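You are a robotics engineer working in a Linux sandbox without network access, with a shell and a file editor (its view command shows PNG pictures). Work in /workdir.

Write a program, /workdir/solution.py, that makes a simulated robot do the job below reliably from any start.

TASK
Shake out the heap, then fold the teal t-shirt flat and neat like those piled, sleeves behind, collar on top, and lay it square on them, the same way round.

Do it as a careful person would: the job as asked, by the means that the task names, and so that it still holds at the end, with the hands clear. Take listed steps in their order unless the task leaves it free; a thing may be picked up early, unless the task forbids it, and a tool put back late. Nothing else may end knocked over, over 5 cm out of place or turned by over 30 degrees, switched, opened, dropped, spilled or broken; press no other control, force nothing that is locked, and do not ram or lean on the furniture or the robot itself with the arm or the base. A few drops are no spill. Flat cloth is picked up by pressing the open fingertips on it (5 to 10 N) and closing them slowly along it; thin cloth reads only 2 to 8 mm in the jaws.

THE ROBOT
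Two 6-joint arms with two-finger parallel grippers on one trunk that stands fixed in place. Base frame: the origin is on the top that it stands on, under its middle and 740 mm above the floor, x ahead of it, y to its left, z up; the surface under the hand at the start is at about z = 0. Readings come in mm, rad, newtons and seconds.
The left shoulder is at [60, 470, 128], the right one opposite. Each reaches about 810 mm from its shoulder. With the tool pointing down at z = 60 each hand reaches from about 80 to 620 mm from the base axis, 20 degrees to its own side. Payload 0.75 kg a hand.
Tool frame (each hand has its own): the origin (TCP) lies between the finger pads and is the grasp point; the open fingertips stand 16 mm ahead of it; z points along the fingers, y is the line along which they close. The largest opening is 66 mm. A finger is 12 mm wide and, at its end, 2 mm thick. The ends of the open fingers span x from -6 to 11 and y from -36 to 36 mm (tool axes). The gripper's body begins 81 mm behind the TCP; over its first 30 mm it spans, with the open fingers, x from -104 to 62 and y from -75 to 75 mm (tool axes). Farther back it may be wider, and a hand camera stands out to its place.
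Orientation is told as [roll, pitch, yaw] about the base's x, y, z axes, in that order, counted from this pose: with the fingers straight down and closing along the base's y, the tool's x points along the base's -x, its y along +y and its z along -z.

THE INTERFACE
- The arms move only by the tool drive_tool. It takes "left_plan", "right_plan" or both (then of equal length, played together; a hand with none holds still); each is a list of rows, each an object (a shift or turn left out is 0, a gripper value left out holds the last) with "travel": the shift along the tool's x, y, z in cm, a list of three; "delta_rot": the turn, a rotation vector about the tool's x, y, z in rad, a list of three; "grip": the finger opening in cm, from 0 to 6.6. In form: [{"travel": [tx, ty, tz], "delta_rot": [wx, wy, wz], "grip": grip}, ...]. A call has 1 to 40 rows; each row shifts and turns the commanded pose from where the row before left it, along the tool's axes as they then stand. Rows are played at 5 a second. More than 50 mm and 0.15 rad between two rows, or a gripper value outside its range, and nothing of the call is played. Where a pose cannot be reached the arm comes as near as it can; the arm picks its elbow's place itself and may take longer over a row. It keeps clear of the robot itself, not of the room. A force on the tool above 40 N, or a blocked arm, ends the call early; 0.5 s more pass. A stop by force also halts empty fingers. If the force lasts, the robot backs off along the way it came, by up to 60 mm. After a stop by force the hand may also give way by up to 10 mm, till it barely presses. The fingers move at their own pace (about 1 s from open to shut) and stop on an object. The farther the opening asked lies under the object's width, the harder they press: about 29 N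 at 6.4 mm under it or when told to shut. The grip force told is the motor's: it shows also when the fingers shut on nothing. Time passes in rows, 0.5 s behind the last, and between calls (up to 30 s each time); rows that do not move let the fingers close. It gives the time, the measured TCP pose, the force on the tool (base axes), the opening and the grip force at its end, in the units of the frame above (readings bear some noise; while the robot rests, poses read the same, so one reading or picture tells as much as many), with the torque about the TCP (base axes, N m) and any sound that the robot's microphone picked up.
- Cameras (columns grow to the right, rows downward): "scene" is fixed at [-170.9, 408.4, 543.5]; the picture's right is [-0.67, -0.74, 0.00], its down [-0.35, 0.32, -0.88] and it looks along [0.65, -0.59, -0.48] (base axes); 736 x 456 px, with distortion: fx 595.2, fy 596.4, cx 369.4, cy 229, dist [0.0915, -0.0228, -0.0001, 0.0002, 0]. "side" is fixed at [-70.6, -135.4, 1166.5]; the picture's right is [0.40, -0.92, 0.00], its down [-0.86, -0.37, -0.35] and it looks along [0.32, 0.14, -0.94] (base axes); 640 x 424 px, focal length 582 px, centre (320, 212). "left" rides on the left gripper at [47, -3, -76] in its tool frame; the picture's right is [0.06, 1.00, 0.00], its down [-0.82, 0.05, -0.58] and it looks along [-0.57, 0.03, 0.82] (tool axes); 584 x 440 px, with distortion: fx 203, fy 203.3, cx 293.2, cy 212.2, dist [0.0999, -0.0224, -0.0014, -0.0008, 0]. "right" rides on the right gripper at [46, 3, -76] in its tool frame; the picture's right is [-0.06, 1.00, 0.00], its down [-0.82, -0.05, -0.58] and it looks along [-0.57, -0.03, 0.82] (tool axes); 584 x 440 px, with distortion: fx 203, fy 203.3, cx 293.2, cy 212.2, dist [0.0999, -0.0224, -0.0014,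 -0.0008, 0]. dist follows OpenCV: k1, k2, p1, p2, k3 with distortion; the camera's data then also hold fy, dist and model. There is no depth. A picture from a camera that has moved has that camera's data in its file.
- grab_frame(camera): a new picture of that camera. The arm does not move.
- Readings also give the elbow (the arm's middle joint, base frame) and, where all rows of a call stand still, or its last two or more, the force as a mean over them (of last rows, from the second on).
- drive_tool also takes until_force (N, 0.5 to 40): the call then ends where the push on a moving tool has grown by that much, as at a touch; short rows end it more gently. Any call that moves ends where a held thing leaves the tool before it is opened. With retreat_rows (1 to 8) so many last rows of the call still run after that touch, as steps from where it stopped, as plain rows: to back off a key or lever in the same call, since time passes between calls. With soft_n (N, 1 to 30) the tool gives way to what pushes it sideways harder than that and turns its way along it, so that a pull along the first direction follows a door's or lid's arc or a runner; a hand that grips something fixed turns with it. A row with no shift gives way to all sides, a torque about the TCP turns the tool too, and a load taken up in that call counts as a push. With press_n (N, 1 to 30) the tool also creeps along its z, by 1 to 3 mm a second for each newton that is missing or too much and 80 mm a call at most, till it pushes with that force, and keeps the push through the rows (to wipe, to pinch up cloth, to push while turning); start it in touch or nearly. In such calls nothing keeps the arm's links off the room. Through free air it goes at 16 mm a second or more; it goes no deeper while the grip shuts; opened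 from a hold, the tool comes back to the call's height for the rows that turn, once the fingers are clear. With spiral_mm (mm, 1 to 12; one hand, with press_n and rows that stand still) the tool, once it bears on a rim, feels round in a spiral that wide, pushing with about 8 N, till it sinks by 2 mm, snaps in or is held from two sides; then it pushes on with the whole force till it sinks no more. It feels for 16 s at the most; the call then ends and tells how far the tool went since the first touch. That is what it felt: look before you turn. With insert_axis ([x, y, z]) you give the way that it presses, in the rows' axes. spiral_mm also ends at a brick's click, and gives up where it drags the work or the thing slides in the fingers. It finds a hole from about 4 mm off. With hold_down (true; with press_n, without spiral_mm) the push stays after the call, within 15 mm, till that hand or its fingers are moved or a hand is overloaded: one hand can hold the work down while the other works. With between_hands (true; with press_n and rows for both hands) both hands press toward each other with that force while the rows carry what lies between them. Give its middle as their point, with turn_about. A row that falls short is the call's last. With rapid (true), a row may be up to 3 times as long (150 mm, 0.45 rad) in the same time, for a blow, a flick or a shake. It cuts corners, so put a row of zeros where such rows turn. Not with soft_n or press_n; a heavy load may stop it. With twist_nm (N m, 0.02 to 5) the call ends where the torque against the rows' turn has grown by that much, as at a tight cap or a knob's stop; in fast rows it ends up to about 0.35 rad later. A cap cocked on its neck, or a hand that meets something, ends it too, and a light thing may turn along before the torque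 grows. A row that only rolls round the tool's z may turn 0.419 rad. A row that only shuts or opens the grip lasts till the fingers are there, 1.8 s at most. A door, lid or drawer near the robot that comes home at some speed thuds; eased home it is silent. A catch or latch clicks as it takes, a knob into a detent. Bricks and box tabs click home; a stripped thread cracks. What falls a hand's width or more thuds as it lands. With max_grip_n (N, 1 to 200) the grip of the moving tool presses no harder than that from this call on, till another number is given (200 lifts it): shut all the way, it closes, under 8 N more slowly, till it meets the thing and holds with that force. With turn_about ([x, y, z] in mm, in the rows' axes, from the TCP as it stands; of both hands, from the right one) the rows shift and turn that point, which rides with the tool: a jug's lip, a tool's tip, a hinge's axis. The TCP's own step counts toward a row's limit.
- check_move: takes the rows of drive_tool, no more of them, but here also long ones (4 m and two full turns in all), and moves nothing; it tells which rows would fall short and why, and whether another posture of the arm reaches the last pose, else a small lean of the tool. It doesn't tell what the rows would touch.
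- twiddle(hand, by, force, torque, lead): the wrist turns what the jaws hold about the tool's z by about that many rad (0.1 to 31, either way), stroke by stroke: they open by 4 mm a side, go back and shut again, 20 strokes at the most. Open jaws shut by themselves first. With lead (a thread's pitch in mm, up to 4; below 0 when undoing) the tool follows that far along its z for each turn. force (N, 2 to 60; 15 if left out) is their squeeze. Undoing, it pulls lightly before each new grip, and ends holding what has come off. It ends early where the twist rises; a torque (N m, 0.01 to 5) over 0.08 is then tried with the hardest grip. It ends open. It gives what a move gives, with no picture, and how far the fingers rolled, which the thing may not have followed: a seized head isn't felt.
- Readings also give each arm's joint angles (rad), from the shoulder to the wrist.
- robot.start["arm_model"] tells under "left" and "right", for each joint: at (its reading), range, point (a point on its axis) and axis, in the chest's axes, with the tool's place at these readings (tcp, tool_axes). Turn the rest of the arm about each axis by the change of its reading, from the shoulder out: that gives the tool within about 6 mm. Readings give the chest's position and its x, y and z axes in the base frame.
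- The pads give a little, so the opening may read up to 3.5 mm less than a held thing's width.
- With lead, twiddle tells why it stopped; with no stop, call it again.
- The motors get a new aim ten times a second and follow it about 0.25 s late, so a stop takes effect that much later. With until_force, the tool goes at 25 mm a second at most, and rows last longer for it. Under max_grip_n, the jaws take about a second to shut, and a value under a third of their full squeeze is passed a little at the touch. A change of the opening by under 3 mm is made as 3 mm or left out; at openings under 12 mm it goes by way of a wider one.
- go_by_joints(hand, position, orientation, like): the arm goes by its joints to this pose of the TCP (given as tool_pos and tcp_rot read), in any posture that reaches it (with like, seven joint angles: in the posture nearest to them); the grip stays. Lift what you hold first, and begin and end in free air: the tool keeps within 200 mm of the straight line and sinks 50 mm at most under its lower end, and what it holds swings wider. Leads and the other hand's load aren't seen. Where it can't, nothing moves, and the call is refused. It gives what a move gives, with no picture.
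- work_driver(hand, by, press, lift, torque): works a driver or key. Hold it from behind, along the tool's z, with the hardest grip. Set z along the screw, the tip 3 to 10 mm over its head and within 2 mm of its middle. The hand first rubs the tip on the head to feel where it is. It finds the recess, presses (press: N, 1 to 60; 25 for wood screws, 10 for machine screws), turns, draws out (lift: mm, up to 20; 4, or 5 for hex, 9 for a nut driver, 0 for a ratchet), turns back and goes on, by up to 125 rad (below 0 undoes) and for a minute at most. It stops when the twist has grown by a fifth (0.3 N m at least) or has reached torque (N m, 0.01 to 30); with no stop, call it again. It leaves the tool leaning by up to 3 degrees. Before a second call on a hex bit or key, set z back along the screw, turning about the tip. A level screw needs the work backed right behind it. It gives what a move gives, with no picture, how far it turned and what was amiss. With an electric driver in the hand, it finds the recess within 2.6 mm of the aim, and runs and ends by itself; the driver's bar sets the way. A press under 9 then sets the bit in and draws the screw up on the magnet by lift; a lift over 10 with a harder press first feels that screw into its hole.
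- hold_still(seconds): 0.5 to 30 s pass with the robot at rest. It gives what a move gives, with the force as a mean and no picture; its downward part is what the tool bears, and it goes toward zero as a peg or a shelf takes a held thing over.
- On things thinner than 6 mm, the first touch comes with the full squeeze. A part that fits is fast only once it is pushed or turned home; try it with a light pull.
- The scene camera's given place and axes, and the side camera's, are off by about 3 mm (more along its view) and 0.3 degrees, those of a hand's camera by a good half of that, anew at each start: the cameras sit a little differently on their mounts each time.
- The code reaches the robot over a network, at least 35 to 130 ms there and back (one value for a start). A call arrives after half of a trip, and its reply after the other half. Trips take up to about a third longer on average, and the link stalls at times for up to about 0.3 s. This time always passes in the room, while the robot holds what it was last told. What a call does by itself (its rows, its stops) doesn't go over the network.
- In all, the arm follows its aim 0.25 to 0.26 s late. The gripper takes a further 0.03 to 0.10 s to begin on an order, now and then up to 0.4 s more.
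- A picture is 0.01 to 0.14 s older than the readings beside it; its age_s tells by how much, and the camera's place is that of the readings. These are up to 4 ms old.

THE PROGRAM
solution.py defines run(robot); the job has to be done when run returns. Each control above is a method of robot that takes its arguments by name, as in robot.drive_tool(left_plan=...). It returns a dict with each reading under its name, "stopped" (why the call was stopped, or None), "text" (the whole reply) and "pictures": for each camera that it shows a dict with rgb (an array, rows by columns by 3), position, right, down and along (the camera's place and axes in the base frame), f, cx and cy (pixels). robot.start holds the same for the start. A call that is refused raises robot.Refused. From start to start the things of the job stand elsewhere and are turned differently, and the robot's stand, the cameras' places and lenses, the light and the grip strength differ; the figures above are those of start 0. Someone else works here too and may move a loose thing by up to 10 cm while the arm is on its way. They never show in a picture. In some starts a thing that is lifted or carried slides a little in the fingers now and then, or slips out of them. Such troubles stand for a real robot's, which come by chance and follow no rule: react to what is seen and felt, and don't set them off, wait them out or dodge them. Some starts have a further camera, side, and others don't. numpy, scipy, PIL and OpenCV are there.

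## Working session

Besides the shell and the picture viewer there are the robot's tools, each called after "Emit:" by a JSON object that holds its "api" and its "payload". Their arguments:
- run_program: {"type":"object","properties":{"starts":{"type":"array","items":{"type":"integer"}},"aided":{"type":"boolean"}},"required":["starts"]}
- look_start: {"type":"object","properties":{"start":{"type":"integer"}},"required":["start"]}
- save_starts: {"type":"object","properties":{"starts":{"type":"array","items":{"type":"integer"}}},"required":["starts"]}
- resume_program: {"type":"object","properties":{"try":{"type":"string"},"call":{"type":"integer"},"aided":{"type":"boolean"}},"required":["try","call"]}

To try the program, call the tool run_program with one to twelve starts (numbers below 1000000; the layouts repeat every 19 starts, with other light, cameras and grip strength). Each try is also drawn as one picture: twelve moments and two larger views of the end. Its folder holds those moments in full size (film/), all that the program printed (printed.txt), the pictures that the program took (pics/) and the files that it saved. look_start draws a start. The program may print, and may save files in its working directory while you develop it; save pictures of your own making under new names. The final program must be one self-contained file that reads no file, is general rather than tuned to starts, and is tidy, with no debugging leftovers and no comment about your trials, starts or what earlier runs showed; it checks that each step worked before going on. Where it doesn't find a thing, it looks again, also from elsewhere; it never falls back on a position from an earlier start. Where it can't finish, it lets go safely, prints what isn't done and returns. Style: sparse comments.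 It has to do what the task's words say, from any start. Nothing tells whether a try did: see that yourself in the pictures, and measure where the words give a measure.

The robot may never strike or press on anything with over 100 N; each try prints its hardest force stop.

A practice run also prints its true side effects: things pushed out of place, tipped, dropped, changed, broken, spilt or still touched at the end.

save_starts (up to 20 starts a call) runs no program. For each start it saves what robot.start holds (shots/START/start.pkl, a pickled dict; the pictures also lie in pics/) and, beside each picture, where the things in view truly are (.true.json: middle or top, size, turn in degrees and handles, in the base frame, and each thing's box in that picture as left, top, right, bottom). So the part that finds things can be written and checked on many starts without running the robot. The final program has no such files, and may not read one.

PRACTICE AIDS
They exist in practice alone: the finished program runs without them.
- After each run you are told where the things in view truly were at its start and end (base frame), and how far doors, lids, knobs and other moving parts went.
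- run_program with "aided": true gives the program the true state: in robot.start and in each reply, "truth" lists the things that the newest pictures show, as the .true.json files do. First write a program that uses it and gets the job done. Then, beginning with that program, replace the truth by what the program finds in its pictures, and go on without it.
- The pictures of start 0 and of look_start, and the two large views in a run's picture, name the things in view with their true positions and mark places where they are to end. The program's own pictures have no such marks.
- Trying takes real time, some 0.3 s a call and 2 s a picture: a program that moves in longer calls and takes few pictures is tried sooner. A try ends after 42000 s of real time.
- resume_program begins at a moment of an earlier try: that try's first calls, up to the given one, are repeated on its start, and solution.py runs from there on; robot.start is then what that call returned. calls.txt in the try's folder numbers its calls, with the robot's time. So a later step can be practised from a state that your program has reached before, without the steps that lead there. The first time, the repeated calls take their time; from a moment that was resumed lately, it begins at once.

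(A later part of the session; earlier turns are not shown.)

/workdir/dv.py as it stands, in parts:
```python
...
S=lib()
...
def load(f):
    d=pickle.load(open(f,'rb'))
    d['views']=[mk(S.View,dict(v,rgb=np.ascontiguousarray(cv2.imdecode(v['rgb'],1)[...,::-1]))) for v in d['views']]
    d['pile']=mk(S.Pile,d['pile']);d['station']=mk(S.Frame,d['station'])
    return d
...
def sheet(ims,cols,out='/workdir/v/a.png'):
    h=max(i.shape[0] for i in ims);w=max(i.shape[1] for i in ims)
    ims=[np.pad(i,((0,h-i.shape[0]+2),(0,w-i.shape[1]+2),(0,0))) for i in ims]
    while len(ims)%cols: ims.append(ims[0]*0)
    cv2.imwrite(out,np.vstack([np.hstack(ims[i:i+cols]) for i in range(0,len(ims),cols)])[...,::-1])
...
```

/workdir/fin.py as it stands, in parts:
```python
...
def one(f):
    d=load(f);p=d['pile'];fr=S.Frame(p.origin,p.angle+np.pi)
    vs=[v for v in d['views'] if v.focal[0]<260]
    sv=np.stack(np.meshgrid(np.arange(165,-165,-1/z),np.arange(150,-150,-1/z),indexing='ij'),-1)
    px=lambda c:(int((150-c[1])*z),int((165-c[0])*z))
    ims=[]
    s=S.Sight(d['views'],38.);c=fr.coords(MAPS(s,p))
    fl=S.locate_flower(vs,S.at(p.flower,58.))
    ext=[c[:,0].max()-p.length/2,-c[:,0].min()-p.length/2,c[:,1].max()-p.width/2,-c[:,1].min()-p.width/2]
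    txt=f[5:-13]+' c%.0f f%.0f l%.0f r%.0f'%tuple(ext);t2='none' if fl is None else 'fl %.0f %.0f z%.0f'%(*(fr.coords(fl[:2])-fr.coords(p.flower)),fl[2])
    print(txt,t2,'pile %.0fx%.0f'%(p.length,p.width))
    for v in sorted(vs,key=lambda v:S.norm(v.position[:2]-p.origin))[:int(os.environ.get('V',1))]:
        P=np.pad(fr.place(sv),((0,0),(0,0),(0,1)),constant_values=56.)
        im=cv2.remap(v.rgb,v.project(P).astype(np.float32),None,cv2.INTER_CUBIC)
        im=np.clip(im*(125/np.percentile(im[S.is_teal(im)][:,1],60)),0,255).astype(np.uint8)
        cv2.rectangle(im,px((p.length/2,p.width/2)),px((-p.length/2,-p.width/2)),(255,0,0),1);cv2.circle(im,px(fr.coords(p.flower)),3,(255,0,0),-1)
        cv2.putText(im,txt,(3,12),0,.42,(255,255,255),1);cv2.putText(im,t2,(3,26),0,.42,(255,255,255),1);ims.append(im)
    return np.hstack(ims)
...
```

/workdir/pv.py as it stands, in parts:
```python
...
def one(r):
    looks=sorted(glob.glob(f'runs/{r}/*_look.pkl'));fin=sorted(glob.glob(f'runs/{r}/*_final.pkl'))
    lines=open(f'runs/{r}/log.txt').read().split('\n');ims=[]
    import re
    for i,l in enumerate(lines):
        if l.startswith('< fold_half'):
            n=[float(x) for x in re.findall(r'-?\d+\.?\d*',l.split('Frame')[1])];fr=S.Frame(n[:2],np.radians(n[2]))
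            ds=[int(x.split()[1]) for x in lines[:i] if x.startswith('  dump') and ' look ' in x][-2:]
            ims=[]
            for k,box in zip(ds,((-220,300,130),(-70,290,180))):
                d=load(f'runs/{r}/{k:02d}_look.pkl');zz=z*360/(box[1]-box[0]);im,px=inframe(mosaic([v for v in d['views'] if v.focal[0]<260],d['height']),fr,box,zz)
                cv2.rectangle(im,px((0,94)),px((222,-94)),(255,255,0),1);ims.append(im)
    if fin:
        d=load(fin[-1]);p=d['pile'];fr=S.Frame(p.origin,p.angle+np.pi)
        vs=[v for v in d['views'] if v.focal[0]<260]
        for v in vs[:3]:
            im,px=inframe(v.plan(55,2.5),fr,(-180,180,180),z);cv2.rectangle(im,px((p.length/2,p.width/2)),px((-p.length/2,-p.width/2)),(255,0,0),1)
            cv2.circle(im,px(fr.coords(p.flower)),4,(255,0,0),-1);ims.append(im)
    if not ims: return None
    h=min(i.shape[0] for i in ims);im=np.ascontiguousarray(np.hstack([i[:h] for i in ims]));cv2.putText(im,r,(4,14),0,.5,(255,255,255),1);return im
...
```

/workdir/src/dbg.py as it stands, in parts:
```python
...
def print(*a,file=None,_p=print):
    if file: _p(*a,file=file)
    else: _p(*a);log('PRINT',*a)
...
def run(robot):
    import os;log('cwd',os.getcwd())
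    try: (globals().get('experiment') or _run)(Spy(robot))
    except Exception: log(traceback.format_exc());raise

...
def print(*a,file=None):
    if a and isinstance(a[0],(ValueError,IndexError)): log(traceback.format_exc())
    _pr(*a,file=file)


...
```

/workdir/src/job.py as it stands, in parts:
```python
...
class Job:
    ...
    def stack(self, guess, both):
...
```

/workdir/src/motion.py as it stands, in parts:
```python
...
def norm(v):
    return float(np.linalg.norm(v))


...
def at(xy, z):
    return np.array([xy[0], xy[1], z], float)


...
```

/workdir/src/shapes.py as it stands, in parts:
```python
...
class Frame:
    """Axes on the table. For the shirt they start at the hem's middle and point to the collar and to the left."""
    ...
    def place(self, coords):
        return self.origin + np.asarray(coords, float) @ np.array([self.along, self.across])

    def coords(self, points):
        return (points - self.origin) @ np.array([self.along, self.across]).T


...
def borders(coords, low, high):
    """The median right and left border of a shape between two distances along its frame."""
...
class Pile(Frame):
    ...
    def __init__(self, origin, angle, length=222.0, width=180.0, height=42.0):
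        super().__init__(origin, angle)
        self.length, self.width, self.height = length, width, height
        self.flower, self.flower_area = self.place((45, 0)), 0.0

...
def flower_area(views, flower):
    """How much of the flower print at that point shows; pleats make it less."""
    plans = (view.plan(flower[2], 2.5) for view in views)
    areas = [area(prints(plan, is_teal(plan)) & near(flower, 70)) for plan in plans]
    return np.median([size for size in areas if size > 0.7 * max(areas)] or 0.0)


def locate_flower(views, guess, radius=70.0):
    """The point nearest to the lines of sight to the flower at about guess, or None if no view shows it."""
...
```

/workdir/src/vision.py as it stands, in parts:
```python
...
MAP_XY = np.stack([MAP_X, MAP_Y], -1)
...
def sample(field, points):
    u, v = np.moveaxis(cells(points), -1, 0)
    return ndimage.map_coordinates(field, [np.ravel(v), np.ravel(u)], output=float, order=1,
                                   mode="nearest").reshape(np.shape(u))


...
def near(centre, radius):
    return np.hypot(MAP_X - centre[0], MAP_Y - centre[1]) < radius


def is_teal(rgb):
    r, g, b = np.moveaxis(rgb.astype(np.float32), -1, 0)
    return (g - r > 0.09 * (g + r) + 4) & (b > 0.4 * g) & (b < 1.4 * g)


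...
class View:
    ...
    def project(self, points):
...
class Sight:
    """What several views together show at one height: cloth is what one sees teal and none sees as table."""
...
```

View /workdir/v/a.png

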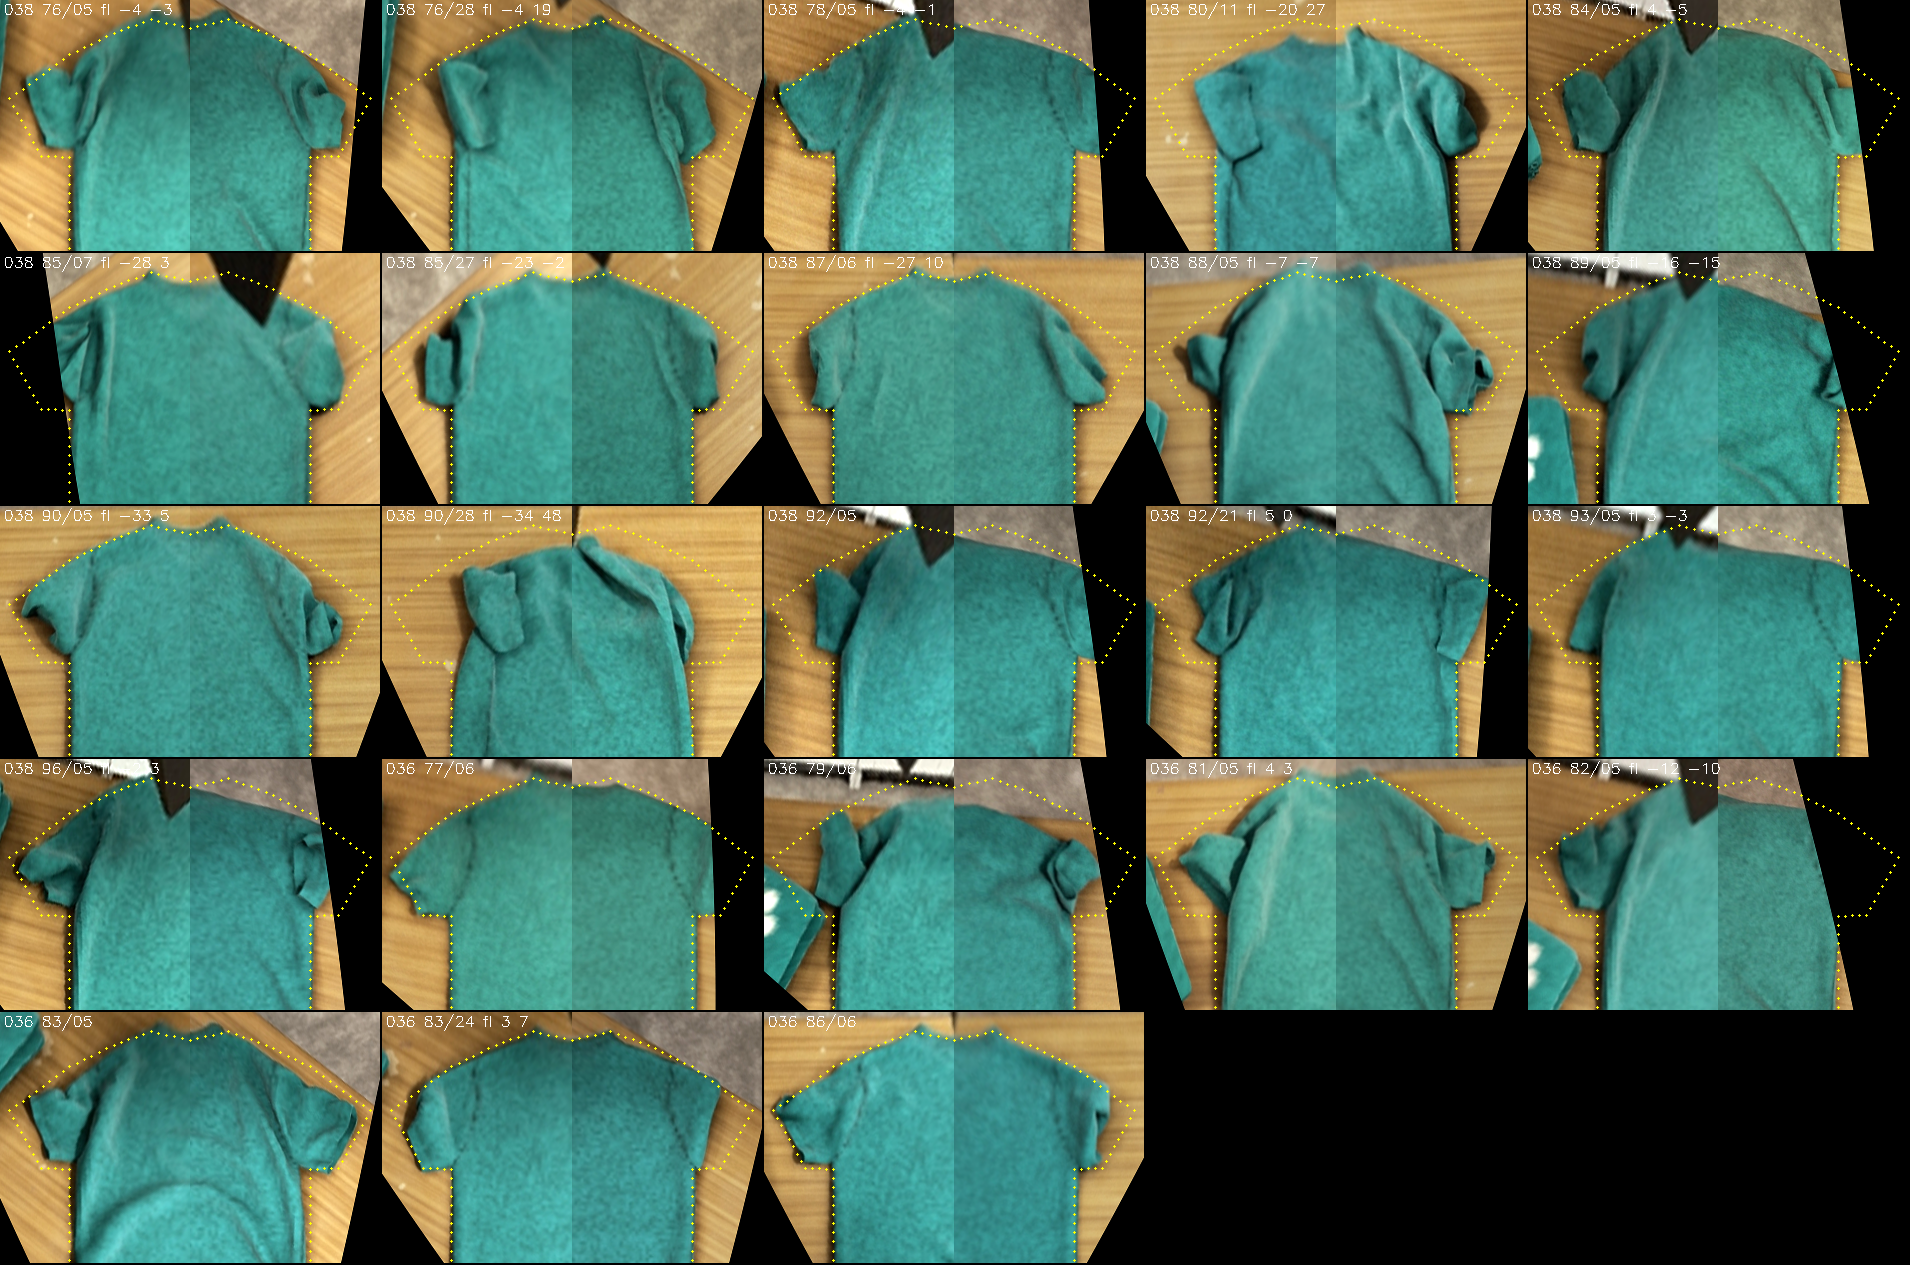

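```bash
cd /workdir && cat > fi.py <<'E'
"""final outlines by carving at two heights. fi.py zoom cols run..."""
from dv import *
from multiprocessing import Pool
z=float(sys.argv[1]);cols=int(sys.argv[2])
def one(f):
    d=load(f);p=d['pile'];fr=S.Frame(p.origin,p.angle+np.pi);vs=d['views']
    lo,hi=(S.Sight(vs,p.height+h).cloth for h in (2,24));m=lo&hi&S.near(p.origin,260)
    c=fr.coords(S.MAP_XY[m]);ext=[c[:,0].max()-p.length/2,-c[:,0].min()-p.length/2,c[:,1].max()-p.width/2,-c[:,1].min()-p.width/2]
    r,l=S.borders(c,-80,80);f0,c0=S.borders(c[:,::-1],-66,66)
    fl=S.locate_flower(vs,S.at(p.flower,62.))
    sv=np.stack(np.meshgrid(np.arange(160,-160,-1/z),np.arange(140,-140,-1/z),indexing='ij'),-1)
    px=lambda c:(int((140-c[1])*z),int((160-c[0])*z))
    v=min([v for v in vs if v.focal[0]<260],key=lambda v:S.norm(v.position[:2]-p.origin))
    P=np.pad(fr.place(sv),((0,0),(0,0),(0,1)),constant_values=60.)
    im=cv2.remap(v.rgb,v.project(P).astype(np.float32),None,cv2.INTER_CUBIC)
    im=np.clip(im*(125/np.percentile(im[S.is_teal(im)][:,1],60)),0,255).astype(np.uint8)
    for mm,col in ((lo,(0,0,255)),(m,(255,255,0))):
        k=(S.sample(mm.astype(np.float32),fr.place(sv))>.5).astype(np.uint8);cv2.drawContours(im,cv2.findContours(k,cv2.RETR_EXTERNAL,cv2.CHAIN_APPROX_NONE)[0],-1,col,1)
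    cv2.rectangle(im,px((p.length/2,p.width/2)),px((-p.length/2,-p.width/2)),(255,0,0),1)
    t=[f[5:8]+' '+f[14:-13]+' c%.0f f%.0f l%.0f r%.0f'%tuple(ext),'median f%.0f l%.0f r%.0f'%(-f0-p.length/2,l-p.width/2,-r-p.width/2),'none' if fl is None else 'fl %.0f %.0f z%.0f a%.2f'%(*(fr.coords(fl[:2])-fr.coords(p.flower)),fl[2],S.flower_area(vs,fl)/max(getattr(p,'flower_area',6150),1))]
    for i,x in enumerate(t): cv2.putText(im,x,(3,12+13*i),0,.42,(255,255,255),1)
    print(*t,[fr.coords(v.position[:2]).round().tolist() for v in vs if v.focal[0]<260]);return im
fs=[f for a in sys.argv[3:] for r in sorted(glob.glob('runs/'+a)) for f in sorted(glob.glob(r+'/*_final.pkl'))[-int(os.environ.get('K',4)):]]
sheet(Pool(2).map(one,fs),cols)
E
python fi.py 1.1 6 '038_start*' 036_start81
```

```text
038 78 c6 f8 l3 r13 median f-2 l-0 r5 fl 4 2 z65 a0.97 [[238.0, -120.0], [101.0, 187.0], [173.0, -159.0]]
038 80 c-6 f7 l5 r7 median f5 l1 r3 fl 20 -27 z73 a0.72 [[-105.0, -102.0], [-45.0, 109.0], [-91.0, -106.0]]
038 80 c4 f-2 l-3 r19 median f-5 l-10 r14 fl 33 -38 z74 a0.75 [[-110.0, -95.0], [-43.0, 104.0], [-93.0, -103.0]]
038 87 c21 f-3 l-6 r-1 median f-7 l-11 r-2 fl 27 -10 z78 a0.94 [[108.0, -178.0], [118.0, 74.0], [-10.0, -161.0]]
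038 88 c7 f3 l1 r5 median f2 l-1 r-1 fl 7 7 z74 a0.92 [[75.0, -149.0], [103.0, 79.0], [23.0, -144.0]]
038 89 c14 f5 l4 r10 median f-1 l3 r1 fl 16 15 z75 a0.92 [[150.0, -198.0], [113.0, 145.0], [22.0, -207.0]]
038 90 c14 f-3 l0 r-3 median f-6 l-1 r-9 fl 33 -5 z73 a0.92 [[189.0, -91.0], [58.0, 122.0], [86.0, -134.0]]
038 90 c16 f5 l14 r2 median f-3 l5 r-0 fl 34 -48 z74 a0.83 [[185.0, -96.0], [60.0, 125.0], [82.0, -136.0]]
038 92 c-5 f3 l4 r7 median f3 l3 r2 fl -5 0 z73 a0.88 [[183.0, -171.0], [107.0, 154.0], [67.0, -203.0]]
038 76 c-3 f23 l3 r-2 median f17 l-6 r-6 fl 4 3 z71 a0.76 [[195.0, -188.0], [143.0, 154.0], [117.0, -202.0]]
038 76 c-3 f22 l5 r-2 median f15 l-7 r-7 fl 8 -1 z70 a0.82 [[192.0, -192.0], [142.0, 153.0], [123.0, -209.0]]
038 76 c-1 f28 l1 r-2 median f19 l-10 r-7 fl 4 -19 z70 a0.90 [[192.0, -194.0], [144.0, 155.0], [117.0, -208.0]]
038 84 c-0 f16 l11 r13 median f8 l3 r2 fl -4 5 z75 a0.89 [[121.0, -243.0], [226.0, 70.0], [91.0, -243.0]]
038 85 c1 f2 l-1 r0 median f-2 l-6 r-2 fl 28 -3 z71 a0.97 [[-144.0, 23.0], [17.0, -119.0], [-134.0, 41.0]]
038 85 c7 f5 l-4 r-5 median f0 l-6 r-9 fl 23 2 z70 a0.96 [[-142.0, 21.0], [17.0, -119.0], [-135.0, 40.0]]
038 93 c-4 f10 l2 r5 median f5 l0 r4 fl -3 3 z66 a1.02 [[206.0, -146.0], [98.0, 171.0], [107.0, -192.0]]
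038 96 c10 f15 l14 r10 median f1 l4 r6 fl 2 -3 z62 a0.91 [[261.0, -134.0], [192.0, 198.0], [263.0, -128.0]]
036 81 c-1 f11 l-3 r13 median f9 l-8 r3 fl -4 -3 z77 a0.87 [[20.0, -190.0], [130.0, 24.0], [-55.0, -145.0]]
```

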